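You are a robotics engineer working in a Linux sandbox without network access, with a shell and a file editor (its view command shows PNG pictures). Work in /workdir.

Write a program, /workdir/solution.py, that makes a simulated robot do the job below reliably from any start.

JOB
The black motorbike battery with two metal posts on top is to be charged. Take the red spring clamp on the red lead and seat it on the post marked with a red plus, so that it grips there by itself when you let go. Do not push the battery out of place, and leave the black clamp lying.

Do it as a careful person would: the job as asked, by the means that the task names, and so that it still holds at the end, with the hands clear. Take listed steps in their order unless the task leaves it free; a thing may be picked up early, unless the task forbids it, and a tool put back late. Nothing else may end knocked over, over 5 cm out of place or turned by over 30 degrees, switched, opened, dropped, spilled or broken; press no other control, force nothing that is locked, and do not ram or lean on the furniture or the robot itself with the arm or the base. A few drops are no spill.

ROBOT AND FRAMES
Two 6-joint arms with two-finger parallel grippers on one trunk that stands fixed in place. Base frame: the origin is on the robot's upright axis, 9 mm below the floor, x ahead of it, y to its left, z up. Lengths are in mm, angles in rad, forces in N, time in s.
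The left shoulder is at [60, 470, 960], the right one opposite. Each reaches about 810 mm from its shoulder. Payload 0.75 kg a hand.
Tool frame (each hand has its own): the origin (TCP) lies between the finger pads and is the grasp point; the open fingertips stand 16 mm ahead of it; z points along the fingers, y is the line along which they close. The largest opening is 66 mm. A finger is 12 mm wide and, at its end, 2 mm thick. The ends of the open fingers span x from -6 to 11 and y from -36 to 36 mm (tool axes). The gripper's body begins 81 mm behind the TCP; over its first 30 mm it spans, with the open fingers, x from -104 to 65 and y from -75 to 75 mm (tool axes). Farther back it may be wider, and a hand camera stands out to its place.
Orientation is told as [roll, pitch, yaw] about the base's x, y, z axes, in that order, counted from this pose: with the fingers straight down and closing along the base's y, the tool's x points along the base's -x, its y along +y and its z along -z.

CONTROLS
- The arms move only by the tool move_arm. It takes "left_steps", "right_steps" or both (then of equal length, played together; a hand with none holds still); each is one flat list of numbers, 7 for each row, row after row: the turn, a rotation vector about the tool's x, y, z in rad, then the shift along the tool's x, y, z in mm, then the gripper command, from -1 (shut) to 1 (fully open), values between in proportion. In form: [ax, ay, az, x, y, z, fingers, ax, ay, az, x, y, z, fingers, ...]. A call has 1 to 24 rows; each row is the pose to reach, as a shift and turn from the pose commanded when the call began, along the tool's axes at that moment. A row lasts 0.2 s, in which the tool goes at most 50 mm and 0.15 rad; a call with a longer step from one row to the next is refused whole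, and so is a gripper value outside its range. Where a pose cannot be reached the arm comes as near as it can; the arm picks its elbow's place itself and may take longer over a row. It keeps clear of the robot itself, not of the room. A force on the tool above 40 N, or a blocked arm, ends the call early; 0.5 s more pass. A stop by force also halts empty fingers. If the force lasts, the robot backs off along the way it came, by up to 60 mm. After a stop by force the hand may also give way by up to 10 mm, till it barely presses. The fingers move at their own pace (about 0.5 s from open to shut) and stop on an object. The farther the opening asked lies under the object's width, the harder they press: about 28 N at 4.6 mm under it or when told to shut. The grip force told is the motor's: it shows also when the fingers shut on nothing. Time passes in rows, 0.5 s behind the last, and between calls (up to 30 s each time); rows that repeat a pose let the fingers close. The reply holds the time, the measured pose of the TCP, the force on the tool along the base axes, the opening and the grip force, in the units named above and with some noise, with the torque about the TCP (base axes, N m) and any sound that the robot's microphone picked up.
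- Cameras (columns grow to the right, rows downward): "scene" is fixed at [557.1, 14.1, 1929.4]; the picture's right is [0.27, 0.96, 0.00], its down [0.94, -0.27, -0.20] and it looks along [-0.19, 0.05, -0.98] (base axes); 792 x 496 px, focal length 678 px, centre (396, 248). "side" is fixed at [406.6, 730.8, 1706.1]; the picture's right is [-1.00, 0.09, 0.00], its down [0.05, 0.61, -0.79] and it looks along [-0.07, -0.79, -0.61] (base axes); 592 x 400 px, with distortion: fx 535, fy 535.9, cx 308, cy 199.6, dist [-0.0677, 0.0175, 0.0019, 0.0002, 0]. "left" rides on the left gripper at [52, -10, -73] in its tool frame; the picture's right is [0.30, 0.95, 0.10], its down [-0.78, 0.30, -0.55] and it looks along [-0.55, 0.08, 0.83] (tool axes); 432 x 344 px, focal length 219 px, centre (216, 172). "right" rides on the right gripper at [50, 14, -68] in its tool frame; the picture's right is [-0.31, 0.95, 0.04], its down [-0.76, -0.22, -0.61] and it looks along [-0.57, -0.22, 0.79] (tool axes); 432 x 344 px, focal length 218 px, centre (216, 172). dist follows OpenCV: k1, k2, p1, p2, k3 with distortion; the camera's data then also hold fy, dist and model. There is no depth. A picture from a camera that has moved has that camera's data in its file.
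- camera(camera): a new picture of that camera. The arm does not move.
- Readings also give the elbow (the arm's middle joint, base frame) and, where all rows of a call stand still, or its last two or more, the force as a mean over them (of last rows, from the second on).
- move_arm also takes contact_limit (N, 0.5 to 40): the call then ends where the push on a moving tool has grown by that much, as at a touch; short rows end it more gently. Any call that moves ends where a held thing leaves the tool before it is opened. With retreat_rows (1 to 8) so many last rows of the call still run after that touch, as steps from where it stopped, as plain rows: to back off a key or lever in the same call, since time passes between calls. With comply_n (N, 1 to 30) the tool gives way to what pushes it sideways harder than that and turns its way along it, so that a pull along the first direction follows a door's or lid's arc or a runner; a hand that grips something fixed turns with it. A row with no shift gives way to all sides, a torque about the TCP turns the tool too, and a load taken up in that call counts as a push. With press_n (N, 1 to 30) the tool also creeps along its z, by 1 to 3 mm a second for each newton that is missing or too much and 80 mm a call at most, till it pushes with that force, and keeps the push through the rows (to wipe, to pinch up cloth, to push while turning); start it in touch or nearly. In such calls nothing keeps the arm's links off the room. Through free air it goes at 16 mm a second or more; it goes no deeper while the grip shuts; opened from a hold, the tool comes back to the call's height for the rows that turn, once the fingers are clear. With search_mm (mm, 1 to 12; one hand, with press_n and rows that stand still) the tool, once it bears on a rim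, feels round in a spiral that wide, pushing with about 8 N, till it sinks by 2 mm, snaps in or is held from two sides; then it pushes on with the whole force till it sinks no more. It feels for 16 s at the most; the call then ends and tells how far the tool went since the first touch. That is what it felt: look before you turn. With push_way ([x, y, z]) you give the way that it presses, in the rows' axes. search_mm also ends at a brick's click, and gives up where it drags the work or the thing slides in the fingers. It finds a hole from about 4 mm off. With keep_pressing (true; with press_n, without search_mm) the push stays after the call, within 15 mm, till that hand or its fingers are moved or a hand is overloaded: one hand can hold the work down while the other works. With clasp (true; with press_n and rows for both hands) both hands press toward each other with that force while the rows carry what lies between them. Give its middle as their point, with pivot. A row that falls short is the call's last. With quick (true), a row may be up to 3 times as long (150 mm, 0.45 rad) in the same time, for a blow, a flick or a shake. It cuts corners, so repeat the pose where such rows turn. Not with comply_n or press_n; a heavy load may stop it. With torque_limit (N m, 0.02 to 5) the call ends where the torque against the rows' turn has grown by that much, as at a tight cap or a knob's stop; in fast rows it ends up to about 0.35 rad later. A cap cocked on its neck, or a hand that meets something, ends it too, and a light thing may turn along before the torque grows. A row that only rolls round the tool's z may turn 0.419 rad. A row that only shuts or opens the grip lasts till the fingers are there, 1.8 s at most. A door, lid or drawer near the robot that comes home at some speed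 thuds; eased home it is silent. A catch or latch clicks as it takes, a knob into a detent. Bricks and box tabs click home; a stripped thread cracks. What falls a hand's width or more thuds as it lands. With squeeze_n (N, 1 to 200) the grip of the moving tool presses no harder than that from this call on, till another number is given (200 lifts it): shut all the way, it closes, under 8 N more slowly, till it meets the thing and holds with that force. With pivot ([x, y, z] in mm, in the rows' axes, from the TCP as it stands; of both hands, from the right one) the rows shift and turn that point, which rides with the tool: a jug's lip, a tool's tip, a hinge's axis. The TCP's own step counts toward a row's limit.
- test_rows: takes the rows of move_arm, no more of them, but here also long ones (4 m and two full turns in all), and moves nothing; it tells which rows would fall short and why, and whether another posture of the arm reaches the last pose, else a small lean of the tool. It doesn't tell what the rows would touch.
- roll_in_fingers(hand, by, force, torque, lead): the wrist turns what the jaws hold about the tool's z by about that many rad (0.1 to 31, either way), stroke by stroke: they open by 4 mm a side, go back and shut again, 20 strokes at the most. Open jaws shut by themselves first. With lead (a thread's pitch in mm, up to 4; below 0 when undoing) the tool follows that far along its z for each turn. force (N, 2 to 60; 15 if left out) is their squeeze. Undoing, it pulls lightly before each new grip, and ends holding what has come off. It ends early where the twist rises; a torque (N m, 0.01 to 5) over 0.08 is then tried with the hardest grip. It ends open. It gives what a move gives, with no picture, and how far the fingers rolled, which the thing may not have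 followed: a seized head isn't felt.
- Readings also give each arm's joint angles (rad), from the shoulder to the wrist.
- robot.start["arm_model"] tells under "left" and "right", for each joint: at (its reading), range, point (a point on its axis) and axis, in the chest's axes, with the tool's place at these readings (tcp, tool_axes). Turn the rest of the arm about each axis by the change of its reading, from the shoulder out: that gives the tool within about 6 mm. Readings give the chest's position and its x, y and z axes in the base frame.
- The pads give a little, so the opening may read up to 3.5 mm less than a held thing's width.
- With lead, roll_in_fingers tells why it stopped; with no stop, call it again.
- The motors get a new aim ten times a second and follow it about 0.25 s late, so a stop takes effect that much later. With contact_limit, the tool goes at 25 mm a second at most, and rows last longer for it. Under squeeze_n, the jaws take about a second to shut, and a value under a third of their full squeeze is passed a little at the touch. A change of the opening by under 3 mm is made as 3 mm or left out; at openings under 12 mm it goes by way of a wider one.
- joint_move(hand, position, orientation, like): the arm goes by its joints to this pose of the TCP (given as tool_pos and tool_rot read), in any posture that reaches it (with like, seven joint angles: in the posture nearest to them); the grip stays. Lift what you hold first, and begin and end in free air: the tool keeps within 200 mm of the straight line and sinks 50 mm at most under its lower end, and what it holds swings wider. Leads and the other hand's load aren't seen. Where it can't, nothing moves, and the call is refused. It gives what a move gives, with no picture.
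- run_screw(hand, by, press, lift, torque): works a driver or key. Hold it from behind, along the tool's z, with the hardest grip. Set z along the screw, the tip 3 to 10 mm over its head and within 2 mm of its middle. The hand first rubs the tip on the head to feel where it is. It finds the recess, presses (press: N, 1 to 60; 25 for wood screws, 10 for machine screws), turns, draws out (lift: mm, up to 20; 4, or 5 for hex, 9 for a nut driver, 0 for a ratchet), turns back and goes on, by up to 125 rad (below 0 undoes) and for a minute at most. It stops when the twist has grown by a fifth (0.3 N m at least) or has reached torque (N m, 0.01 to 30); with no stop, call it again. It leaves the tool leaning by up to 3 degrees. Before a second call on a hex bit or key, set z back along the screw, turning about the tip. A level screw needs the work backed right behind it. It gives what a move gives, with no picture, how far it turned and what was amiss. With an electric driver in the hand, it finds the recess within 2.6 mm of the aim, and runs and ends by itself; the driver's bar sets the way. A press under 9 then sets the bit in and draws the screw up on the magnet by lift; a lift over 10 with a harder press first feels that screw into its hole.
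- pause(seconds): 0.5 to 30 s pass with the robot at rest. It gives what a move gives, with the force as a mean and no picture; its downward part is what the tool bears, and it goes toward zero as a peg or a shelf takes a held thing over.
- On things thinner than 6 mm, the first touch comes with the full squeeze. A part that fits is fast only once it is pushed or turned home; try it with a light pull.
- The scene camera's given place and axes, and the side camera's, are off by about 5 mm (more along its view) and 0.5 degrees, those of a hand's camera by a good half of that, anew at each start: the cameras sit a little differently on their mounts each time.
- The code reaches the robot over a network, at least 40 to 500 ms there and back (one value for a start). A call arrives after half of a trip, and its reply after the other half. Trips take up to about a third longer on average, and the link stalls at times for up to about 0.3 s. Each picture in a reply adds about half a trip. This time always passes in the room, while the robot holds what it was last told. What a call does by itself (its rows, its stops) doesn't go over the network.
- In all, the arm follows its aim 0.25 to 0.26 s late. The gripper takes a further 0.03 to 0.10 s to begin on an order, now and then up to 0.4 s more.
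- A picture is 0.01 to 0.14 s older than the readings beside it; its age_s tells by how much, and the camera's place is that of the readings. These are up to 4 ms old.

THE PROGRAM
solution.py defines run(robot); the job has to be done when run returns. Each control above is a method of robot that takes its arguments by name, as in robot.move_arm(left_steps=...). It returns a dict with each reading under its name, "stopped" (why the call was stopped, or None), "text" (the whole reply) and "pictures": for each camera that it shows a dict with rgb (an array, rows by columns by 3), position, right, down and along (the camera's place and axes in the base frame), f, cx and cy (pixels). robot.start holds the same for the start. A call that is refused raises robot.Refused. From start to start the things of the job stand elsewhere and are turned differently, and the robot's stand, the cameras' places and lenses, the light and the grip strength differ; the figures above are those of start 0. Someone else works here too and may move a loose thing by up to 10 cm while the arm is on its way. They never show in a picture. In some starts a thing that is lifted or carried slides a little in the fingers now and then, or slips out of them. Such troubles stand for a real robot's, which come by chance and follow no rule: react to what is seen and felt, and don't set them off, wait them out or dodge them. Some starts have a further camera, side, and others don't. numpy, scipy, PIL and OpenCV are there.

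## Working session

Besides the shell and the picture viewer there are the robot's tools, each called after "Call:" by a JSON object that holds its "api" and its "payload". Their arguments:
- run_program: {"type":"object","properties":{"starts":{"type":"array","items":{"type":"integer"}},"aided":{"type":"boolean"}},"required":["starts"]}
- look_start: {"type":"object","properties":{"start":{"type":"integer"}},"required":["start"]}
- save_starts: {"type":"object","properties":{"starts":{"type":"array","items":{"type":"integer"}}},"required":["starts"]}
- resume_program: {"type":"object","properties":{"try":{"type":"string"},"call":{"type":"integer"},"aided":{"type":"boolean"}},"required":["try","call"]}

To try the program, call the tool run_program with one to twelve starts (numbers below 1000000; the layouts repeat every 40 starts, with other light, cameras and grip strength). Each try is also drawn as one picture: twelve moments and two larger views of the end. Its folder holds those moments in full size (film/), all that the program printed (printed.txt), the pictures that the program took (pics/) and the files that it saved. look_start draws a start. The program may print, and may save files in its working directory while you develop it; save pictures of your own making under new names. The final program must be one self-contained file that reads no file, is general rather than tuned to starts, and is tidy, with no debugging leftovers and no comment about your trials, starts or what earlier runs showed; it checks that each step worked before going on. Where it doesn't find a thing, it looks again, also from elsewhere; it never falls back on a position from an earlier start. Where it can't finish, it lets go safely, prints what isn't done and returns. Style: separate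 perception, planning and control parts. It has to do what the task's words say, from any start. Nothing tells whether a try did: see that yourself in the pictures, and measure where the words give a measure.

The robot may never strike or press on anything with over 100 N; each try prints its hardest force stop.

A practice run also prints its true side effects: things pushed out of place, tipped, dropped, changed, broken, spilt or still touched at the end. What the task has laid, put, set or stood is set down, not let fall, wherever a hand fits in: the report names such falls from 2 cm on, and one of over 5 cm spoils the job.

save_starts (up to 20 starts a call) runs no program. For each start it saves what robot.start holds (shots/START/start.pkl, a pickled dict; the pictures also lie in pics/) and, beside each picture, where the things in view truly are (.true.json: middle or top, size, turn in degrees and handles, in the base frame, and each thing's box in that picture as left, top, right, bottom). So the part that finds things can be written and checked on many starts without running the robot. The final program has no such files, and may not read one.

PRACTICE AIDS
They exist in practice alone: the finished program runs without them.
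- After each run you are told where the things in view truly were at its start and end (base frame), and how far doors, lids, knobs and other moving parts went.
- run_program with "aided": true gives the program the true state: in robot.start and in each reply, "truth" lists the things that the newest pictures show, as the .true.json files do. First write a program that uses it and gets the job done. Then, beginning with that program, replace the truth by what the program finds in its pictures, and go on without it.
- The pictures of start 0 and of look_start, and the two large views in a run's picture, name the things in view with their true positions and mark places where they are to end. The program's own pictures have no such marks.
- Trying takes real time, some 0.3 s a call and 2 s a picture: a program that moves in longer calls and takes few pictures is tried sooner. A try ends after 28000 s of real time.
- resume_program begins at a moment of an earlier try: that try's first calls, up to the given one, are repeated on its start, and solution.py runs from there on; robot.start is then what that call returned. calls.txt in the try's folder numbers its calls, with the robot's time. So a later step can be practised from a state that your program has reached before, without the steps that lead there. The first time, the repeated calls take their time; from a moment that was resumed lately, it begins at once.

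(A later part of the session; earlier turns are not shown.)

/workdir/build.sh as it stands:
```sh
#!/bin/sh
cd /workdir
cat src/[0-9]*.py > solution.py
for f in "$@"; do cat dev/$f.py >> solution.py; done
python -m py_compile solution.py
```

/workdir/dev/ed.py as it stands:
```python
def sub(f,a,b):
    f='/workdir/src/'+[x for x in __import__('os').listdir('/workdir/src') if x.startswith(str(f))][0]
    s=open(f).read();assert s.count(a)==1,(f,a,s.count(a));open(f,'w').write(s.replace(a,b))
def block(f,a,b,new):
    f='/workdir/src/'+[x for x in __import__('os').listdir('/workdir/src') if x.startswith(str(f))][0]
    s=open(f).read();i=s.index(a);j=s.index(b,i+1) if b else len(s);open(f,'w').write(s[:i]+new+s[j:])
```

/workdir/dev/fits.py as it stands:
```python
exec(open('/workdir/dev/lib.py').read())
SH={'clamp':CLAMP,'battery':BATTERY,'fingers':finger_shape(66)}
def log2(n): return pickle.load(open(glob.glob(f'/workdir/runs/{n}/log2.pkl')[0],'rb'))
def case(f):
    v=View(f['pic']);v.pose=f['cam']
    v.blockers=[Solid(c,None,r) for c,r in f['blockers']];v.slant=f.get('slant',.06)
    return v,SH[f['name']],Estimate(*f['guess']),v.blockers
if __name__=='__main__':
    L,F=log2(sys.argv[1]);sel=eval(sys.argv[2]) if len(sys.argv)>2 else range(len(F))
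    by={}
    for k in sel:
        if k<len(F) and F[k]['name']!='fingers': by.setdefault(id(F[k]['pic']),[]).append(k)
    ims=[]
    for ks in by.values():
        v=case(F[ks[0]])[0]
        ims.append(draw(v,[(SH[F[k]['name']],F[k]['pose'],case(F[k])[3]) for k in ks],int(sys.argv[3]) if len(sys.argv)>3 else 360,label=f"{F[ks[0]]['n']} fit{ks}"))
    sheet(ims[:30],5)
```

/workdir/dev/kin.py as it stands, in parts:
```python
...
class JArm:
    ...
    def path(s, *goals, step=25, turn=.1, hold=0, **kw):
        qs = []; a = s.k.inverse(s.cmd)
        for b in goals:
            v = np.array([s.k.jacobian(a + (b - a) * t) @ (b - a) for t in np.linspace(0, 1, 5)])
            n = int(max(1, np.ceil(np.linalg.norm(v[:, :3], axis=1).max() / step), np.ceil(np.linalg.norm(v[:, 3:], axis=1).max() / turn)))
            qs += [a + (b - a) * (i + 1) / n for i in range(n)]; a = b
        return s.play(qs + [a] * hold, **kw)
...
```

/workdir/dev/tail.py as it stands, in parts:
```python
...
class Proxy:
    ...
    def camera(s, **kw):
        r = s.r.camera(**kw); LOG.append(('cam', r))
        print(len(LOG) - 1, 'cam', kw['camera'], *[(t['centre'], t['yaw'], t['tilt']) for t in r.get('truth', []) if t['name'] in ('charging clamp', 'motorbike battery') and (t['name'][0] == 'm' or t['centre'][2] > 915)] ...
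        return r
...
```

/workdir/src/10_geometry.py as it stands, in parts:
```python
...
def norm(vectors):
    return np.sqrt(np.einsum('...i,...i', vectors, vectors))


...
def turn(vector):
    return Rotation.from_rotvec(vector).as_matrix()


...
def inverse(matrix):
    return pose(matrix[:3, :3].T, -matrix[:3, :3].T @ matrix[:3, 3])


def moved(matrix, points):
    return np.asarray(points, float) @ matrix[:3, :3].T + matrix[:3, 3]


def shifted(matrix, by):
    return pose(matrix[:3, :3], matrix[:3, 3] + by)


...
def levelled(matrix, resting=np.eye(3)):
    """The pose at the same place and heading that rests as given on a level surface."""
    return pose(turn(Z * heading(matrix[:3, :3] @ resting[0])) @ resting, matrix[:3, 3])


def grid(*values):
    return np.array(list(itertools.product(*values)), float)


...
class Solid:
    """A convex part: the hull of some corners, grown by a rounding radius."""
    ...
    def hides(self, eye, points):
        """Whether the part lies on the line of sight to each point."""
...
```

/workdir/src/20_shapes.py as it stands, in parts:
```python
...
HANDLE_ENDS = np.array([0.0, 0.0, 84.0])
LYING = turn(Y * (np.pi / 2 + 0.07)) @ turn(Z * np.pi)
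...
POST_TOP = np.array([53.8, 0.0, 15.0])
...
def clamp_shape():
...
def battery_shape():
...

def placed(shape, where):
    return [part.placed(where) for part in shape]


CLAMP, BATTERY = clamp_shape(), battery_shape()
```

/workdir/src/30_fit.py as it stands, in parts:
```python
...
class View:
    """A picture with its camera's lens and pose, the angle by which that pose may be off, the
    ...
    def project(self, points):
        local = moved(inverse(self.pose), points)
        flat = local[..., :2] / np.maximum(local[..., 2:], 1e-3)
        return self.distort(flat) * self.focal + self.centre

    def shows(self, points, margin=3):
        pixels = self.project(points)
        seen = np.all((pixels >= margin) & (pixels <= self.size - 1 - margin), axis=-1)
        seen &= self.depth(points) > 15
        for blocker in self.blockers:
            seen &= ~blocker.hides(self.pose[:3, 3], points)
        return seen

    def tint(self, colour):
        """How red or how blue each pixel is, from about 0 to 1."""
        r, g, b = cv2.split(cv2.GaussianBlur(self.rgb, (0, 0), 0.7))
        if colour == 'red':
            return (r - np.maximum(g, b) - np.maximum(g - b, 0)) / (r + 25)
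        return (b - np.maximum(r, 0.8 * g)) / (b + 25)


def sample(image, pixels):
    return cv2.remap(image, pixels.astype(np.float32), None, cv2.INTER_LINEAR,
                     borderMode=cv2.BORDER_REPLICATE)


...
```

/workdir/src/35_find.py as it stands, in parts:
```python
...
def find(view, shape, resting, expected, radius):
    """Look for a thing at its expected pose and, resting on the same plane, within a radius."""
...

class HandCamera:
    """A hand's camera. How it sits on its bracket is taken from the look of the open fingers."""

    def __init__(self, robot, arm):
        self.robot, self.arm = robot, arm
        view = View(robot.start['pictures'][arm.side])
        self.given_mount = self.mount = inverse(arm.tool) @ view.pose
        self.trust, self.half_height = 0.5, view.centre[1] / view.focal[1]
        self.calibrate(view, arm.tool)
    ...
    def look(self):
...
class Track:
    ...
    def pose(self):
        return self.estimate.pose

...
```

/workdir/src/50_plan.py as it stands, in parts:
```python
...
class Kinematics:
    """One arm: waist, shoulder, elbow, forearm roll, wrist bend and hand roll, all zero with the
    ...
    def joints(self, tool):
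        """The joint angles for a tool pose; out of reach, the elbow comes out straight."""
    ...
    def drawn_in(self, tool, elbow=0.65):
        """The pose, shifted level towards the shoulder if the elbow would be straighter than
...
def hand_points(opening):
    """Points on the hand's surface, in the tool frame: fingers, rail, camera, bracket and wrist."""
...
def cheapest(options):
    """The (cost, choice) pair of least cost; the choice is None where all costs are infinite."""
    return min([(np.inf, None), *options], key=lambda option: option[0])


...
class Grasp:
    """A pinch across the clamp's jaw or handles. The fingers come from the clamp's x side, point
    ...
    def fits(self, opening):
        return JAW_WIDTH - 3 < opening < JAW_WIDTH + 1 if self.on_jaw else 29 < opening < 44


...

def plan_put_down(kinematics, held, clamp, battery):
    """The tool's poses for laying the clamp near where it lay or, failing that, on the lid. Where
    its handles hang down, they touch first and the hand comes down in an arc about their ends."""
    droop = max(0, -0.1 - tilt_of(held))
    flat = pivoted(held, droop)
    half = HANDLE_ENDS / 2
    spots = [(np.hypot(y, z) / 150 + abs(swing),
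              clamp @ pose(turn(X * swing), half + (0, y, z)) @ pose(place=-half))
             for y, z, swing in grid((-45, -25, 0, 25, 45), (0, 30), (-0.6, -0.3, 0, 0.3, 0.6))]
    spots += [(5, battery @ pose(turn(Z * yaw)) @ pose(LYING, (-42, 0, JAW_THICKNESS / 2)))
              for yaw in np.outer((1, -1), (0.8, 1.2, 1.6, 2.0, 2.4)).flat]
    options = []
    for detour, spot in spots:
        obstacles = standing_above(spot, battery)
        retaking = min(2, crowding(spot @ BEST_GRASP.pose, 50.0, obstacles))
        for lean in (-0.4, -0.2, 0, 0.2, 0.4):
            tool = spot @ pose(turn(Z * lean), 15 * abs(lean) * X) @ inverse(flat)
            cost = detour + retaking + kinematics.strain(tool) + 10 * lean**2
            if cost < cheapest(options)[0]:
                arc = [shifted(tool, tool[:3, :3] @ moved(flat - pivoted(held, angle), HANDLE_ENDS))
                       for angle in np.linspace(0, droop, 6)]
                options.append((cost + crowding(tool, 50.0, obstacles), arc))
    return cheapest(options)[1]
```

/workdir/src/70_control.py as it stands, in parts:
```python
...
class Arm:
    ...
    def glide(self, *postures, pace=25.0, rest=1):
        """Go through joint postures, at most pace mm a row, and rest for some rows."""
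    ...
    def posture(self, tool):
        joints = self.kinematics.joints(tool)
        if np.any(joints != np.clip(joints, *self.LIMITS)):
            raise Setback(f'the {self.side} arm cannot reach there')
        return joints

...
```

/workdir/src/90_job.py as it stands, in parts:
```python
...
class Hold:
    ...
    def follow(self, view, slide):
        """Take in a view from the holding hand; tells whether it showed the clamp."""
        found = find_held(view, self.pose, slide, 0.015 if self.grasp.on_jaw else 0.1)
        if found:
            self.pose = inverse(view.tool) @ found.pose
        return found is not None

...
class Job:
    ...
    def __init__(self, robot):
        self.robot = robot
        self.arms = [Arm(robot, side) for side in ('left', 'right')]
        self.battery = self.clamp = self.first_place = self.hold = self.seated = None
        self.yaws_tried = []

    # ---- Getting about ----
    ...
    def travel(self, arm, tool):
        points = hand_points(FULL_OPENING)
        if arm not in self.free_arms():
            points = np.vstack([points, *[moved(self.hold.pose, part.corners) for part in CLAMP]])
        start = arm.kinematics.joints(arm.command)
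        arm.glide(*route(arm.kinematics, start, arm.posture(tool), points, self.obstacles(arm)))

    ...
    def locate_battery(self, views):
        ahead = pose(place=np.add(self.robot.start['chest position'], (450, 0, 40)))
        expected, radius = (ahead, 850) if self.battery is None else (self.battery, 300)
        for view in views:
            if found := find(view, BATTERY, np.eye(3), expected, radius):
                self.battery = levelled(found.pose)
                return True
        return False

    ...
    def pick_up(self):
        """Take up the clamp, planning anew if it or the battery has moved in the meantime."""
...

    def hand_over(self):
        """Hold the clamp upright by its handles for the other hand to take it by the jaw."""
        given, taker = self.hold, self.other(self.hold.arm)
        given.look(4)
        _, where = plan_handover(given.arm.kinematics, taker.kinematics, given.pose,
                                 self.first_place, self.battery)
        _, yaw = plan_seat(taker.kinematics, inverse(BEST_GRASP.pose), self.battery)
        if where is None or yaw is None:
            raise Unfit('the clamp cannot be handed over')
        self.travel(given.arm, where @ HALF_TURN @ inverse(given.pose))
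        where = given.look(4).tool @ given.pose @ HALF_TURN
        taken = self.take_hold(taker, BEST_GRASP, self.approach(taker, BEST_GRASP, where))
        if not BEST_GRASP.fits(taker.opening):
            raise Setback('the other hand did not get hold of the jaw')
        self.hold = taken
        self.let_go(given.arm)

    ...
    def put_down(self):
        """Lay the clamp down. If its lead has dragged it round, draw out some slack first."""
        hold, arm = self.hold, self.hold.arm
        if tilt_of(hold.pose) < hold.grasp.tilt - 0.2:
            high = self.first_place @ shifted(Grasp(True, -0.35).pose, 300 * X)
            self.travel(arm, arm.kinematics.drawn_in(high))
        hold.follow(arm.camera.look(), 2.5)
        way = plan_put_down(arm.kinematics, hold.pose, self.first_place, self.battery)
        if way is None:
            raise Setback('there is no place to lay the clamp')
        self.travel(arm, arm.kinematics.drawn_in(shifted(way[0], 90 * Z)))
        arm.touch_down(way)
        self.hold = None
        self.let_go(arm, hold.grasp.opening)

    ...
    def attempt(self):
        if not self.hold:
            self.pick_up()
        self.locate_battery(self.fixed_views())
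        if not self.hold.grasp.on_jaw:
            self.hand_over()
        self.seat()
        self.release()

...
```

```bash
cd /workdir && export OMP_NUM_THREADS=1 OPENBLAS_NUM_THREADS=1 && cat > /tmp/e.py <<'EOF'
exec(open('/workdir/dev/ed.py').read())
sub(20,'''def placed(shape, where):''','''def far_corner(battery):
    """The corner of the battery's foot that is farthest from the robot, towards the charger."""
    corners = moved(battery, np.vstack([part.corners for part in BATTERY]))
    return corners[np.argmax(corners @ (X - Z))]


def placed(shape, where):''')
sub(35,'''class HandCamera:''','''def stands_on_lead(view, battery):
    """Whether the red lead runs so close by the battery's far corner that it may be caught."""
    bench = far_corner(battery) + grid(np.arange(-40, 6, 2), np.arange(-70, 71, 2), [2])
    body = Solid(moved(battery, np.vstack([part.corners for part in BATTERY])), rounding=4.0)
    seen = view.shows(bench) & ~body.hides(view.pose[:3, 3], bench)
    red = sample(view.tint('red'), view.project(bench[None]))[0] > 0.25
    return np.sum(red & seen) > 8


class HandCamera:''')
sub(50,'''def plan_put_down(''','''def plan_pull(kinematics, held, clamp, battery):
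    """The tool's poses at the start and end of a pull that draws the lead from under the battery.
    The handles point along the lead, which rises at a slope where it neither carries the battery
    along nor rolls it away."""
    line = turn(Z * np.copysign(2.25, (clamp - battery)[1, 3])) @ turn(-Y * (np.pi / 2 + 1.08))
    options = []
    for roll in np.arange(32) * np.pi / 16:
        taut = pose(line @ turn(Z * roll), far_corner(battery))
        tools = [taut @ shifted(inverse(held), -HANDLE_ENDS - length * Z) for length in (230, 400)]
        rolled = abs(kinematics.joints(tools[0])[5] - kinematics.joints(tools[1])[5])
        options.append((sum(map(kinematics.strain, tools)) + rolled, tools))
    return cheapest(options)[1]


def plan_put_down(''')
EOF
python /tmp/e.py; cat > dev/t_slack.py <<'EOF'
exec(open('/workdir/dev/fits.py').read().split("if __name__")[0])
import os
done={}
for d in sorted(glob.glob('/workdir/runs/0[12]*'))[::-1]:
    s=int(d.split('start')[1])
    if not os.path.exists(d+'/log2.pkl') or s in done: continue
    L,F=log2(d.split('/')[-1])
    fb=[f for f in F if f['name']=='battery' and f['pic']['rgb'].shape[1]>600 and np.mean(f['support'])>.6]
    fc=[f for f in F if f['name']=='clamp' and np.mean(f['support'])>.6]
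    if not fb or not fc: continue
    done[s]=1
    f=fb[0];v=View(f['pic']);b=levelled(f['pose'])
    bench = far_corner(b) + grid(np.arange(-40, 6, 2), np.arange(-70, 71, 2), [2])
    body = Solid(moved(b, np.vstack([part.corners for part in BATTERY])), rounding=4.0)
    seen = v.shows(bench) & ~body.hides(v.pose[:3, 3], bench)
    red = sample(v.tint('red'), v.project(bench[None]))[0]
    out=[]
    for side in ('left','right'):
      K=Kinematics(L[0][1],side)
      for g in (Grasp(True,.35),Grasp(True,-.1),Grasp(False,-.2)):
        t=plan_pull(K,inverse(g.pose),fc[0]['pose'],b)
        out.append('-' if t is None else '%.1f,%.1f'%tuple(K.joints(t[0])[[3,5]]))
    print(s%40,s,[int(np.sum(seen&(red>t))) for t in (.15,.25,.35)],int(norm((moved(b,POST_TOP)-far_corner(b))[:2])),*out,sep='\t')
EOF
python dev/t_slack.py | sort -n
```

```text
0	0	[76, 55, 44]	45	2.7,0.2	1.8,0.9	1.7,0.9	-2.8,-0.8	-1.9,-1.7	-1.8,-1.7
0	40	[131, 114, 99]	45	-2.8,-0.3	1.8,0.9	1.7,1.0	-2.8,-0.9	-	-1.7,-1.8
1	1	[4, 1, 1]	45	-	-	-	2.8,-0.1	1.2,0.9	1.1,0.9
1	41	[5, 3, 1]	45	-	-	-	2.8,-0.2	1.2,0.9	1.1,0.9
2	2	[0, 0, 0]	133	2.8,0.2	-1.8,-0.9	-1.7,-0.9	-	-	-
2	42	[0, 0, 0]	133	2.8,0.1	-1.8,-1.0	-1.7,-1.0	-	-	-
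2	82	[0, 0, 0]	133	2.8,0.2	-1.8,-1.0	-1.7,-1.0	-	-	-
3	3	[129, 114, 100]	133	-2.9,-0.2	2.9,0.1	2.9,0.1	-2.6,-1.0	-2.0,-1.5	-1.9,-1.6
3	43	[148, 120, 93]	133	-2.8,-0.2	-2.7,-0.3	1.8,0.9	-2.8,-0.8	-2.0,-1.6	-1.9,-1.6
3	83	[128, 108, 87]	133	-2.8,-0.2	-2.7,-0.3	2.9,0.1	-2.8,-0.8	-1.9,-1.6	-1.9,-1.6
4	4	[0, 0, 0]	133	-2.8,-0.2	2.9,0.1	1.6,1.0	-2.7,-0.9	-	-1.6,-2.0
4	44	[0, 0, 0]	133	-2.8,-0.2	2.9,0.1	1.6,1.0	-2.7,-1.0	-	-
4	84	[0, 0, 0]	133	-2.9,-0.2	2.9,0.2	-1.7,-0.9	-2.7,-1.0	-	-1.6,-1.9
5	45	[9, 9, 6]	45	-2.9,-0.2	2.9,0.0	2.9,0.0	-	-	-
5	5	[6, 5, 3]	45	2.9,0.0	2.8,0.1	2.8,0.0	-	-	-
6	46	[0, 0, 0]	133	2.7,0.2	-1.6,-1.0	-1.6,-0.9	-2.6,-1.0	-	-
6	6	[5, 0, 0]	133	2.7,0.2	1.6,1.0	1.5,0.9	-2.6,-1.0	-	-
7	47	[0, 0, 0]	45	2.9,0.1	-1.7,-0.9	1.5,0.9	-2.5,-1.1	-	-
7	7	[0, 0, 0]	45	-2.9,-0.1	-1.5,-1.0	1.5,0.9	-2.7,-1.0	-	-
8	48	[0, 0, 0]	133	2.9,0.1	-2.8,-0.2	-1.5,-0.9	-2.6,-1.0	-1.8,-1.7	-1.7,-1.8
8	8	[0, 0, 0]	133	2.9,0.1	-2.8,-0.2	-1.5,-0.9	-2.6,-1.0	-1.8,-1.8	-1.7,-1.8
9	49	[94, 76, 65]	45	2.7,0.1	-1.8,-0.9	-1.8,-0.9	-	-	-
9	9	[101, 83, 74]	45	2.7,0.1	1.6,0.9	-1.6,-1.0	-	-	-
10	10	[0, 0, 0]	45	-2.9,-0.2	2.8,0.2	-1.8,-0.9	-2.5,-1.1	-2.0,-1.5	-1.9,-1.5
10	130	[0, 0, 0]	45	2.9,0.2	-2.8,-0.3	-1.8,-0.9	-2.5,-1.1	-2.0,-1.6	-1.9,-1.6
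10	50	[0, 0, 0]	45	-2.7,-0.4	-2.8,-0.3	1.9,0.9	-2.5,-1.1	-2.0,-1.6	-1.9,-1.6
11	11	[0, 0, 0]	133	-2.9,-0.2	2.8,0.2	2.8,0.2	-2.6,-1.0	-2.0,-1.5	-1.9,-1.6
11	51	[0, 0, 0]	133	-2.9,-0.2	2.8,0.2	2.8,0.2	-2.6,-1.0	-1.9,-1.6	-1.8,-1.6
12	12	[22, 1, 1]	133	2.8,0.3	-2.9,-0.1	2.0,0.8	-2.4,-1.3	-2.0,-1.4	-1.9,-1.4
13	13	[120, 96, 79]	133	-2.9,-0.2	2.9,0.2	2.8,0.2	-2.7,-0.9	-1.8,-1.8	-1.7,-1.8
13	53	[164, 149, 136]	133	-2.9,-0.2	2.9,0.2	2.8,0.2	-2.7,-0.9	-1.8,-1.8	-1.7,-1.8
13	93	[229, 200, 167]	133	-2.9,-0.2	2.8,0.2	2.8,0.2	-2.7,-0.9	-1.8,-1.8	-1.7,-1.9
14	14	[0, 0, 0]	133	-2.9,-0.2	2.8,0.2	-1.6,-0.9	-2.6,-1.0	-	-1.6,-1.9
14	54	[0, 0, 0]	133	-2.9,-0.2	2.8,0.2	-1.6,-0.9	-2.6,-1.0	-	-1.6,-1.9
14	94	[0, 0, 0]	133	-2.9,-0.2	2.8,0.2	-1.6,-0.9	-2.6,-1.0	-	-1.6,-1.9
15	15	[166, 142, 123]	45	2.9,0.0	2.8,0.1	2.8,0.1	-	-	-
15	55	[161, 141, 122]	45	2.9,0.0	2.8,0.1	1.4,1.0	-	-	-
16	16	[0, 0, 0]	45	2.9,-0.0	1.4,0.9	1.3,0.9	-	-	-
17	17	[22, 11, 8]	45	-2.8,-0.2	1.4,0.9	1.3,0.9	-2.7,-1.0	-	-
18	138	[0, 0, 0]	45	2.7,0.3	2.6,0.4	1.9,0.8	-2.7,-1.0	-	-1.8,-1.8
18	18	[0, 0, 0]	45	2.7,0.2	-1.9,-1.0	-2.0,-0.8	-2.9,-0.8	-	-1.8,-1.8
18	58	[0, 0, 0]	45	-2.8,-0.3	2.0,0.8	1.9,0.9	-2.7,-1.0	-	-1.7,-1.8
19	19	[117, 66, 44]	45	-	-	-	2.7,-0.1	1.3,1.1	-1.8,-1.0
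20	20	[0, 0, 0]	133	2.8,0.1	-2.9,-0.2	1.5,1.0	-	-	-
21	21	[0, 0, 0]	133	2.9,0.1	-2.8,-0.2	-2.8,-0.1	-2.6,-1.0	-1.8,-1.7	-1.7,-1.8
22	22	[196, 169, 138]	133	2.8,0.2	-1.9,-0.9	-1.8,-0.9	-2.8,-0.9	-	-
```

```bash
cd /workdir && export OMP_NUM_THREADS=1 OPENBLAS_NUM_THREADS=1 && cat > /tmp/e.py <<'EOF'
exec(open('/workdir/dev/ed.py').read())
block(20,'def far_corner','def placed','')
sub(20,'''CLAMP, BATTERY = clamp_shape(), battery_shape()
''','''def corners_of(shape, where):
    return moved(where, np.vstack([part.corners for part in shape]))


def far_corner(battery):
    """The corner of the battery's foot that is farthest from the robot, towards the charger."""
    corners = corners_of(BATTERY, battery)
    return corners[np.argmax(corners @ (X - Z))]


CLAMP, BATTERY = clamp_shape(), battery_shape()
''')
block(35,'def stands_on_lead','class HandCamera','''def stands_on_lead(view, battery):
    """Whether the red lead vanishes under the battery, short of its far corner."""
    bench = far_corner(battery) + grid(np.arange(-60, 10, 2), np.arange(-130, 131, 2), [2])
    near, hidden = (Solid(corners_of(BATTERY, battery), None, margin).hides(view.pose[:3, 3], bench)
                    for margin in (10.0, 2.0))
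    red = sample(view.tint('red'), view.project(bench[None]))[0] > 0.25
    return np.sum(red & near & ~hidden & view.shows(bench)) > 5


''')
block(50,'def plan_pull','def plan_put_down','''def plan_pull(kinematics, tool, held, clamp, battery):
    """The postures at the start and end of a pull that draws the lead from under the battery.
    The handles point along the lead, which rises at a slope where it neither carries the battery
    along nor rolls it away. On the way there the lead should stay slack."""
    line = turn(Z * np.copysign(2.25, (clamp - battery)[1, 3])) @ turn(-Y * (np.pi / 2 + 1.08))
    now, corner, options = kinematics.joints(tool), far_corner(battery), []
    for roll in np.arange(32) * np.pi / 16:
        taut = pose(line @ turn(Z * roll), corner)
        tools = [taut @ shifted(inverse(held), -HANDLE_ENDS - length * Z) for length in (230, 400)]
        start, end = map(kinematics.joints, tools)
        midway = moved(kinematics.tool((now + start) / 2) @ held, HANDLE_ENDS)
        cost = norm(midway - corner) / 100 + norm(start - now) + norm(end - start)
        options.append((cost + sum(map(kinematics.strain, tools)), (start, end)))
    return cheapest(options)[1]


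''')
sub(90,"points = np.vstack([points, *[moved(self.hold.pose, part.corners) for part in CLAMP]])","points = np.vstack([points, corners_of(CLAMP, self.hold.pose)])")
EOF
python /tmp/e.py; cat > dev/t_slack.py <<'EOF'
exec(open('/workdir/dev/fits.py').read().split("if __name__")[0])
import os
done={}
for d in sorted(glob.glob('/workdir/runs/0[12]*'))[::-1]:
    s=int(d.split('start')[1])
    if not os.path.exists(d+'/log2.pkl') or s in done: continue
    L,F=log2(d.split('/')[-1])
    fb=[f for f in F if f['name']=='battery' and f['pic']['rgb'].shape[1]>600 and np.mean(f['support'])>.6]
    fc=[f for f in F if f['name']=='clamp' and np.mean(f['support'])>.6]
    if not fb or not fc: continue
    f=fb[0];view=View(f['pic']);b=battery=levelled(f['pose'])
    bench = far_corner(battery) + grid(np.arange(-60, 10, 2), np.arange(-130, 131, 2), [2])
    near, hidden = (Solid(corners_of(BATTERY, battery), None, margin).hides(view.pose[:3, 3], bench) for margin in (10.0, 2.0))
    red = sample(view.tint('red'), view.project(bench[None]))[0]
    out=[];c=levelled(fc[0]['pose'],LYING)
    if s%40 not in [x%40 for x in done]:
      K=Kinematics(L[0][1],'left' if c[1,3]>0 else 'right')
      for g in (Grasp(True,.35),Grasp(True,0),Grasp(False,-.2)):
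        tool=K.drawn_in(shifted(c@g.pose,160*Z),.3);now=K.joints(tool);held=inverse(g.pose)
        t=plan_pull(K,tool,held,c,b)
        if t is None: out.append('-');continue
        path=[K.tool(now+(t[0]-now)*u) for u in np.linspace(0,1,15)]
        out.append('%.1f,%.1f,%.1f'%tuple(t[0][3:])+' L%d x%d'%(max(norm(moved(p@held,HANDLE_ENDS)-far_corner(b)) for p in path),max(moved(p,hand_points(22))[:,0].max() for p in path)-c[0,3]))
    done[s]=1
    print(s%40,s,[int(np.sum(near&~hidden&view.shows(bench)&(red>t))) for t in (.15,.25,.35)],*out,sep='\t')
EOF
python dev/t_slack.py | sort -n
```

```text
0	0	[59, 34, 26]
0	40	[69, 63, 55]	-2.3,1.6,-0.8 L275 x217	-2.0,1.3,-0.9 L255 x209	-1.8,1.2,-0.9 L254 x215
1	1	[11, 0, 0]	1.4,2.1,1.0 L323 x147	1.2,2.0,1.0 L323 x119	1.0,1.9,0.9 L323 x133
1	41	[6, 0, 0]
2	2	[0, 0, 0]
2	42	[0, 0, 0]
2	82	[0, 0, 0]	-2.1,1.8,-0.9 L246 x227	-1.8,1.6,-1.0 L256 x214	-1.7,1.5,-1.0 L256 x218
3	3	[1, 0, 0]
3	43	[0, 0, 0]
3	83	[0, 0, 0]	-2.3,1.6,-0.7 L330 x279	-1.9,1.5,-0.9 L330 x292	-1.7,1.4,-1.0 L330 x295
4	4	[0, 0, 0]
4	44	[0, 0, 0]
4	84	[0, 0, 0]	-2.1,1.7,-0.8 L260 x160	-1.9,1.5,-0.9 L244 x147	-1.7,1.4,-0.9 L243 x153
5	45	[32, 32, 21]	-2.0,2.1,-1.0 L243 x293	-1.7,1.9,-0.9 L243 x285	-1.5,1.8,-0.9 L243 x286
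5	5	[34, 29, 18]
6	46	[0, 0, 0]	-2.0,1.9,-0.9 L243 x188	-1.7,1.7,-0.9 L249 x180	-1.6,1.6,-0.9 L249 x181
6	6	[3, 0, 0]
7	47	[0, 0, 0]	-1.9,2.0,-1.0 L256 x241	-1.6,1.8,-1.0 L256 x237	-1.5,1.7,-1.0 L256 x239
7	7	[0, 0, 0]
8	48	[0, 0, 0]	-2.0,1.9,-0.8 L280 x239	-1.6,1.8,-1.0 L280 x260	-1.5,1.7,-0.9 L280 x261
8	8	[0, 0, 0]
9	49	[60, 46, 36]	-2.2,1.8,-0.9 L281 x275	-1.9,1.6,-0.9 L281 x267	-1.8,1.5,-0.9 L281 x273
9	9	[64, 46, 32]
10	10	[0, 0, 0]
10	130	[0, 0, 0]	-2.3,1.4,-0.8 L333 x98	-2.0,1.2,-0.9 L320 x92	-1.8,1.1,-0.9 L319 x111
10	50	[24, 0, 0]
11	11	[0, 0, 0]
11	51	[0, 0, 0]	-2.2,1.6,-0.9 L280 x148	-1.9,1.4,-0.9 L261 x135	-1.7,1.3,-0.9 L260 x140
12	12	[10, 0, 0]	-2.5,1.3,-0.5 L326 x210	-2.1,1.2,-0.8 L327 x220	-1.9,1.0,-0.9 L327 x226
13	13	[70, 56, 42]
13	53	[23, 21, 16]
13	93	[69, 52, 47]	-2.1,1.7,-0.8 L236 x255	-1.7,1.6,-1.0 L230 x277	-1.6,1.5,-1.0 L230 x278
14	14	[0, 0, 0]
14	54	[0, 0, 0]
14	94	[0, 0, 0]	-2.0,1.9,-0.9 L289 x239	-1.7,1.7,-0.9 L289 x230	-1.6,1.6,-0.9 L289 x231
15	15	[51, 39, 34]
15	55	[142, 112, 106]	-2.1,1.9,-0.9 L241 x242	-1.8,1.7,-0.9 L241 x229	-1.6,1.6,-0.9 L241 x232
16	16	[0, 0, 0]	-2.0,2.1,-0.8 L230 x237	-1.7,2.0,-0.9 L230 x259	-1.5,1.8,-0.8 L230 x260
17	17	[20, 15, 15]	-1.8,2.1,-0.9 L230 x267	-1.6,1.9,-0.9 L230 x263	-1.4,1.8,-0.8 L230 x264
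18	138	[0, 0, 0]	-2.4,1.4,-0.7 L311 x132	-2.0,1.3,-0.9 L293 x141	-1.8,1.2,-1.0 L292 x147
18	18	[0, 0, 0]
18	58	[0, 0, 0]
19	19	[166, 28, 11]	1.6,1.8,1.1 L294 x52	1.4,1.5,1.0 L287 x54	1.2,1.4,1.1 L287 x67
20	20	[0, 0, 0]	-2.1,1.8,-0.9 L230 x238	-1.7,1.8,-1.0 L230 x260	-1.6,1.7,-1.0 L230 x261
21	21	[0, 0, 0]	-2.0,1.9,-0.8 L268 x200	-1.6,1.8,-1.0 L268 x221	-1.5,1.7,-0.9 L268 x222
22	22	[78, 48, 36]	-2.3,1.6,-0.8 L279 x233	-1.8,1.5,-1.0 L259 x245	-1.7,1.4,-1.0 L258 x249
```

```bash
cd /workdir && cat > /tmp/e.py <<'EOF'
exec(open('/workdir/dev/ed.py').read())
sub(50,'''    """The postures at the start and end of a pull that draws the lead from under the battery.
''','''    """The tool's poses at the start and end of a pull that draws the lead from under the battery.
''')
sub(50,"sum(map(kinematics.strain, tools)), (start, end)))","sum(map(kinematics.strain, tools)), tools))")
sub(90,'''        self.yaws_tried = []
''','''        self.lead_caught, self.yaws_tried = False, []
''')
sub(90,'''            if found := find(view, BATTERY, np.eye(3), expected, radius):
                self.battery''','''            if found := find(view, BATTERY, np.eye(3), expected, radius):
                if self.battery is None:
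                    self.lead_caught = stands_on_lead(view, levelled(found.pose))
                self.battery''')
sub(90,'''    def hand_over(self):''','''    def short_of_lead(self):
        """Whether the lead may not reach: it is caught under the battery and the clamp has far to
        go from there, or seating it keeps failing."""
        to_post = moved(self.battery, POST_TOP) - far_corner(self.battery)
        far_to_go = norm(to_post[:2]) > 2 * POST_TOP[0] or not self.hold.grasp.on_jaw
        failures = len(self.yaws_tried)
        return failures > 1 or self.lead_caught and (far_to_go or failures > 0)

    def draw_slack(self):
        """Pull the lead steeply up from under the battery, and come back."""
        hold, arm, here = self.hold, self.hold.arm, self.hold.arm.command
        hold.look(2.5)
        if pull := plan_pull(arm.kinematics, here, hold.pose, self.first_place, self.battery):
            start, end = pull
            self.travel(arm, start)
            arm.glide(arm.posture(end), arm.posture(start), pace=8)
            self.travel(arm, here)

    def hand_over(self):''')
block(90,'''        """Lay the clamp down. If its lead''','''        hold.follow(arm.camera.look(), 2.5)''','''        hold, arm = self.hold, self.hold.arm
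''')
sub(90,'''            self.pick_up()
        self.locate_battery''','''            self.pick_up()
        if self.short_of_lead():
            self.draw_slack()
        self.locate_battery''')
EOF
python /tmp/e.py; awk 'length>100{print FILENAME": "FNR": "$0}' src/*.py; ./build.sh tail; grep -v '^      fit' runs/025_start138/printed.txt | awk 'NR>=14 && NR<=60' | cut -c1-170
```

```text
14 cam left
15 l pick_up>take_hold>set_opening 31.1 [506.3, 110.5, 912.6] e,w 0.92 1.129 F [8.67, -7.11, 9.47] gap 38.1  
16 l pick_up>lift 32.4 [503.5, 112.5, 923.9] e,w 0.88 1.199 F [-14.9, 12.3, -5.7] gap 38.1  
17 cam left
18 l pick_up>lift 34.6 [499.5, 117.7, 1052.5] e,w 0.87 1.203 F [2.3, -2.4, -7.8] gap 38.1  
19 cam scene
20 cam left
21 l hand_over>travel 42.1 [409.2, 3.2, 1135.7] e,w 1.03 1.215 F [0.3, -2.2, 4.8] gap 38.1  
22 l hand_over>travel 44.5 [455.9, 13.4, 1172.1] e,w 1.09 1.218 F [-1.64, 0.83, 3.6] gap 38.1  
23 cam left
24 r approach>travel 50.8 [442.2, -180.7, 1140.9] e,w 1.34 1.272 F [-14.2, -5.8, -5.6] gap 65.9  
25 r approach>travel 52.1 [450.5, -159.9, 1135.7] e,w 1.33 1.232 F [-13.41, -5.32, -4.01] gap 65.9  
26 cam right
27 r hand_over>take_hold>set_opening 54.4 [450.9, -159.6, 1136.1] e,w 1.33 1.23 F [-13.54, -5.58, -4.45] gap 42.2  
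28 r take_hold>settle 58.4 [452.1, -73.7, 1128.7] e,w 1.14 1.117 F [6.5, 2.3, 6.7] gap 42.2  
29 cam right
30 r take_hold>settle 61.9 [453.3, -29.7, 1127.3] e,w 1.01 1.056 F [3.8, 2.4, 7.4] gap 42.2  
31 cam right
32 r take_hold>settle 65.3 [453.9, -4.3, 1125.1] e,w 0.96 1.007 F [4.0, 1.3, 6.5] gap 42.2  
33 cam right
34 r take_hold>settle 69.9 [457.7, -2.6, 1121.1] e,w 0.94 1.025 F [-3.8, -0.7, 2.5] gap 42.2  
35 cam right
36 r take_hold>settle 73.3 [455.8, -3.7, 1124.3] e,w 0.95 1.031 F [2.6, 3.7, 6.6] gap 42.2  
37 cam right
38 r hand_over>take_hold>set_opening 76.5 [456.4, -3.7, 1123.3] e,w 0.95 1.028 F [5.18, 3.28, 6.02] gap 0.0  
Setback: the other hand did not get hold of the jaw.
39 r recover>let_go>set_opening 78.9 [456.4, -3.6, 1123.5] e,w 0.95 1.028 F [2.61, 1.53, 1.67] gap 42.2  
40 r recover>let_go 81.5 [465.8, -68.2, 1151.1] e,w 1.01 1.166 F [20.9, 11.9, 5.1] gap 42.2  
41 r run>recover>set_opening 83.0 [466.0, -68.4, 1151.2] e,w 1.01 1.166 F [19.83, 11.5, 4.45] gap 65.9  
42 cam scene
43 cam left
Setback: the clamp has shifted too far between the fingers.
44 l put_down>travel 93.3 [338.9, 62.6, 1140.7] e,w 0.87 1.58 F [0.4, -0.6, -9.6] gap 37.7  
45 l put_down>travel 97.8 [388.8, 208.2, 1190.6] e,w 0.67 1.89 F [-0.81, 2.4, -12.09] gap 37.7  
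46 cam left
47 l put_down>travel 103.5 [480.2, 159.9, 1021.4] e,w 0.66 1.651 F [-17.39, 12.06, -6.27] gap 37.7  
48 l put_down>touch_down 107.3 [502.3, 134.4, 913.5] e,w 0.71 1.44 F [26.4, -18.7, 4.2] gap 37.4  
49 l touch_down>settle 110.0 [502.0, 134.5, 926.5] e,w 0.73 1.426 F [6.5, -3.0, 6.4] gap 37.4  
50 l touch_down>press 111.4 [500.8, 134.2, 921.2] e,w 0.75 1.412 F [1.25, -0.61, 4.59] gap 37.4  
51 l touch_down>press 112.8 [500.9, 134.2, 917.1] e,w 0.76 1.4 F [6.22, -3.69, 6.55] gap 37.4  
52 l touch_down>press 114.1 [501.5, 133.9, 914.3] e,w 0.76 1.391 F [5.85, -3.76, 6.63] gap 37.4  
53 l touch_down>press 115.5 [501.6, 133.7, 913.2] e,w 0.77 1.382 F [15.85, -10.84, 15.46] gap 37.4  
54 l touch_down>press 116.8 [502.5, 133.1, 912.4] e,w 0.77 1.372 F [16.34, -11.22, 17.8] gap 37.4  
55 l touch_down>press 118.2 [502.8, 132.9, 912.3] e,w 0.79 1.36 F [15.13, -10.77, 19.74] gap 37.4  
56 l put_down>let_go>set_opening 120.8 [502.8, 133.1, 912.4] e,w 0.79 1.36 F [-8.68, 6.39, -2.53] gap 60.3  
57 l put_down>let_go 123.8 [498.9, 137.4, 984.8] e,w 0.53 1.646 F [-10.5, 6.9, -10.3] gap 60.3  
58 l park>travel 129.6 [323.6, 472.6, 1206.9] e,w 1.36 1.655 F [11.1, -0.2, 11.5] gap 60.3  
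```

Call:
{"api": "run_program", "payload": {"starts": [22,62,133,102], "aided": true}}

```text
start 22: the program ran to its end; ended at 176 s after 74 calls; force stops 12, the hardest at 40 N; side effects: none; picture: runs/032_start22/film.png
truly, at the start (base frame, mm): charging clamp middle [404.0, 63.0, 891.0], turned -90.0 degrees; motorbike battery middle [499.0, -80.0, 954.0], turned -138.0 degrees; charging clamp middle [404.0, 183.0, 891.0], turned -90.0 degrees; battery pack middle [424.0, -327.0, 909.0], turned -71.0 degrees; black charging lead middle [496.0, 234.0, 887.0]; red charging lead middle [586.0, 15.0, 887.0]; battery pack middle [565.0, -332.0, 909.0], turned -126.0 degrees
truly, at the end (base frame, mm): charging clamp middle [397.0, 77.0, 891.0], turned -88.0 degrees; motorbike battery middle [499.0, -80.0, 954.0], turned -138.0 degrees; charging clamp middle [404.0, 183.0, 891.0], turned -90.0 degrees; black charging lead middle [496.0, 234.0, 887.0]; red charging lead middle [586.0, 18.0, 887.0]; charger mode dial middle [679.0, 24.0, 968.0], turned to 0.0 degrees (shut 0.0, open 90.0); electrics bench first drawer middle [572.0, 13.0, 764.0], slid to 0.0 (shut 0.0, open 440.0); battery charger switch middle [679.0, 97.0, 940.0], turned to 0.0 degrees (shut 0.0, open 90.0); battery pack middle [424.0, -327.0, 909.0], turned -71.0 degrees; clean spark plug middle [510.0, -530.0, 892.0], turned 0.0 degrees; electrics bench second drawer middle [570.0, 13.0, 658.0], slid to 0.0 (shut 0.0, open 440.0); sooty spark plug middle [533.0, -638.0, 892.0], turned 20.0 degrees; battery pack middle [565.0, -332.0, 909.0], turned -126.0 degrees; tool pack charger switch middle [678.0, -253.0, 940.0], turned to 0.0 degrees (shut 0.0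, open 90.0)
truly, parts that move: charger mode dial turns from 0 (shut) to 90 (open) degrees: 0 at the start, 0 to 0 on the way, 0 at the end; battery charger switch turns from 0 (shut) to 90 (open) degrees: 0 at the start, 0 to 0 on the way, 0 at the end; electrics bench first drawer slides from 0 (shut) to 440 (open) mm: 0 at the start, 0 to 0 on the way, 0 at the end; electrics bench second drawer slides from 0 (shut) to 440 (open) mm: 0 at the start, 0 to 0 on the way, 0 at the end; tool pack charger switch turns from 0 (shut) to 90 (open) degrees: 0 at the start, 0 to 0 on the way, 0 at the end; electrics bench third drawer slides from 0 (shut) to 440 (open) mm: 0 at the start, 0 to 0 on the way, 0 at the end

start 62: the program ran to its end; ended at 245 s after 116 calls; force stops 10, the hardest at 40 N; side effects: none; picture: runs/032_start62/film.png
truly, at the start (base frame, mm): charging clamp middle [404.0, 63.0, 891.0], turned -90.0 degrees; motorbike battery middle [499.0, -80.0, 954.0], turned -138.0 degrees; charging clamp middle [404.0, 183.0, 891.0], turned -90.0 degrees; battery pack middle [424.0, -327.0, 909.0], turned -71.0 degrees; black charging lead middle [496.0, 234.0, 887.0]; red charging lead middle [586.0, 15.0, 887.0]; battery pack middle [565.0, -332.0, 909.0], turned -126.0 degrees
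truly, at the end (base frame, mm): charging clamp middle [406.0, 93.0, 891.0], turned -89.0 degrees; motorbike battery middle [499.0, -80.0, 954.0], turned -138.0 degrees; charging clamp middle [404.0, 183.0, 891.0], turned -90.0 degrees; black charging lead middle [496.0, 234.0, 887.0]; red charging lead middle [590.0, 20.0, 887.0]; battery charger switch middle [679.0, 97.0, 940.0], turned to 0.0 degrees (shut 0.0, open 90.0); charger mode dial middle [679.0, 24.0, 968.0], turned to 0.0 degrees (shut 0.0, open 90.0); electrics bench first drawer middle [572.0, 13.0, 764.0], slid to 0.0 (shut 0.0, open 440.0); battery pack middle [424.0, -327.0, 909.0], turned -71.0 degrees; clean spark plug middle [510.0, -530.0, 892.0], turned 0.0 degrees; sooty spark plug middle [533.0, -638.0, 892.0], turned 20.0 degrees; battery pack middle [565.0, -332.0, 909.0], turned -126.0 degrees; tool pack charger switch middle [678.0, -253.0, 940.0], turned to 0.0 degrees (shut 0.0, open 90.0)
truly, parts that move: charger mode dial turns from 0 (shut) to 90 (open) degrees: 0 at the start, 0 to 0 on the way, 0 at the end; battery charger switch turns from 0 (shut) to 90 (open) degrees: 0 at the start, 0 to 0 on the way, 0 at the end; electrics bench first drawer slides from 0 (shut) to 440 (open) mm: 0 at the start, 0 to 0 on the way, 0 at the end; electrics bench second drawer slides from 0 (shut) to 440 (open) mm: 0 at the start, 0 to 0 on the way, 0 at the end; tool pack charger switch turns from 0 (shut) to 90 (open) degrees: 0 at the start, 0 to 0 on the way, 0 at the end; electrics bench third drawer slides from 0 (shut) to 440 (open) mm: 0 at the start, 0 to 0 on the way, 0 at the end

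start 133: the program ran to its end; ended at 114 s after 46 calls; force stops 0; side effects: none; picture: runs/032_start133/film.png
truly, at the start (base frame, mm): charging clamp middle [357.0, 34.0, 885.0], turned -91.0 degrees; motorbike battery middle [442.0, -81.0, 948.0], turned 158.0 degrees; hand brush middle [394.0, 673.0, 916.0], turned -96.0 degrees; battery pack middle [375.0, -362.0, 903.0], turned -118.0 degrees; charging clamp middle [358.0, 154.0, 885.0], turned -91.0 degrees; red charging lead middle [540.0, -14.0, 881.0]; black charging lead middle [463.0, 217.0, 881.0]; charger mode dial middle [632.0, -7.0, 962.0], turned to 0.0 degrees (shut 0.0, open 90.0); battery pack middle [509.0, -362.0, 903.0], turned -98.0 degrees
truly, at the end (base frame, mm): charging clamp middle [392.0, -63.0, 1057.0], turned -116.0 degrees; motorbike battery middle [442.0, -83.0, 945.0], turned 158.0 degrees; hand brush middle [394.0, 673.0, 916.0], turned -96.0 degrees; battery pack middle [375.0, -362.0, 903.0], turned -118.0 degrees; clean spark plug middle [405.0, -527.0, 887.0], turned -5.0 degrees; battery pack middle [509.0, -362.0, 903.0], turned -98.0 degrees; sooty spark plug middle [480.0, -668.0, 887.0], turned 19.0 degrees; black charging lead middle [463.0, 217.0, 881.0]; spark plug tester switch middle [625.0, -654.0, 935.0], turned to 0.0 degrees (shut 0.0, open 90.0)
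truly, parts that move: charger mode dial turns from 0 (shut) to 90 (open) degrees: 0 at the start, 0 to 0 on the way, 0 at the end; spark plug tester switch turns from 0 (shut) to 90 (open) degrees: 0 at the start, 0 to 0 on the way, 0 at the end; battery charger switch turns from 0 (shut) to 90 (open) degrees: 0 at the start, 0 to 0 on the way, 0 at the end; electrics bench first drawer slides from 0 (shut) to 440 (open) mm: 0 at the start, 0 to 0 on the way, 0 at the end; electrics bench second drawer slides from 0 (shut) to 440 (open) mm: 0 at the start, 0 to 0 on the way, 0 at the end; tool pack charger switch turns from 0 (shut) to 90 (open) degrees: 0 at the start, 0 to 0 on the way, 0 at the end; electrics bench third drawer slides from 0 (shut) to 440 (open) mm: 0 at the start, 0 to 0 on the way, 0 at the end

start 102: the program ran to its end; ended at 420 s after 204 calls; force stops 0; side effects: none; picture: runs/032_start102/film.png
truly, at the start (base frame, mm): charging clamp middle [404.0, 63.0, 891.0], turned -90.0 degrees; motorbike battery middle [499.0, -80.0, 954.0], turned -138.0 degrees; charging clamp middle [404.0, 183.0, 891.0], turned -90.0 degrees; battery pack middle [424.0, -327.0, 909.0], turned -71.0 degrees; black charging lead middle [496.0, 234.0, 887.0]; red charging lead middle [586.0, 15.0, 887.0]; battery pack middle [565.0, -332.0, 909.0], turned -126.0 degrees
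truly, at the end (base frame, mm): charging clamp middle [314.0, 18.0, 802.0], turned -98.0 degrees; motorbike battery middle [499.0, -80.0, 954.0], turned -138.0 degrees; hand brush middle [435.0, 703.0, 922.0], turned -95.0 degrees; clean spark plug middle [510.0, -530.0, 892.0], turned 0.0 degrees; sooty spark plug middle [533.0, -638.0, 892.0], turned 20.0 degrees; battery pack middle [424.0, -327.0, 909.0], turned -71.0 degrees
truly, parts that move: charger mode dial turns from 0 (shut) to 90 (open) degrees: 0 at the start, 0 to 0 on the way, 0 at the end; battery charger switch turns from 0 (shut) to 90 (open) degrees: 0 at the start, 0 to 0 on the way, 0 at the end; electrics bench first drawer slides from 0 (shut) to 440 (open) mm: 0 at the start, 0 to 0 on the way, -0 at the end; electrics bench second drawer slides from 0 (shut) to 440 (open) mm: 0 at the start, 0 to 0 on the way, 0 at the end; tool pack charger switch turns from 0 (shut) to 90 (open) degrees: 0 at the start, 0 to 0 on the way, 0 at the end; electrics bench third drawer slides from 0 (shut) to 440 (open) mm: 0 at the start, 0 to 0 on the way, 0 at the end
```

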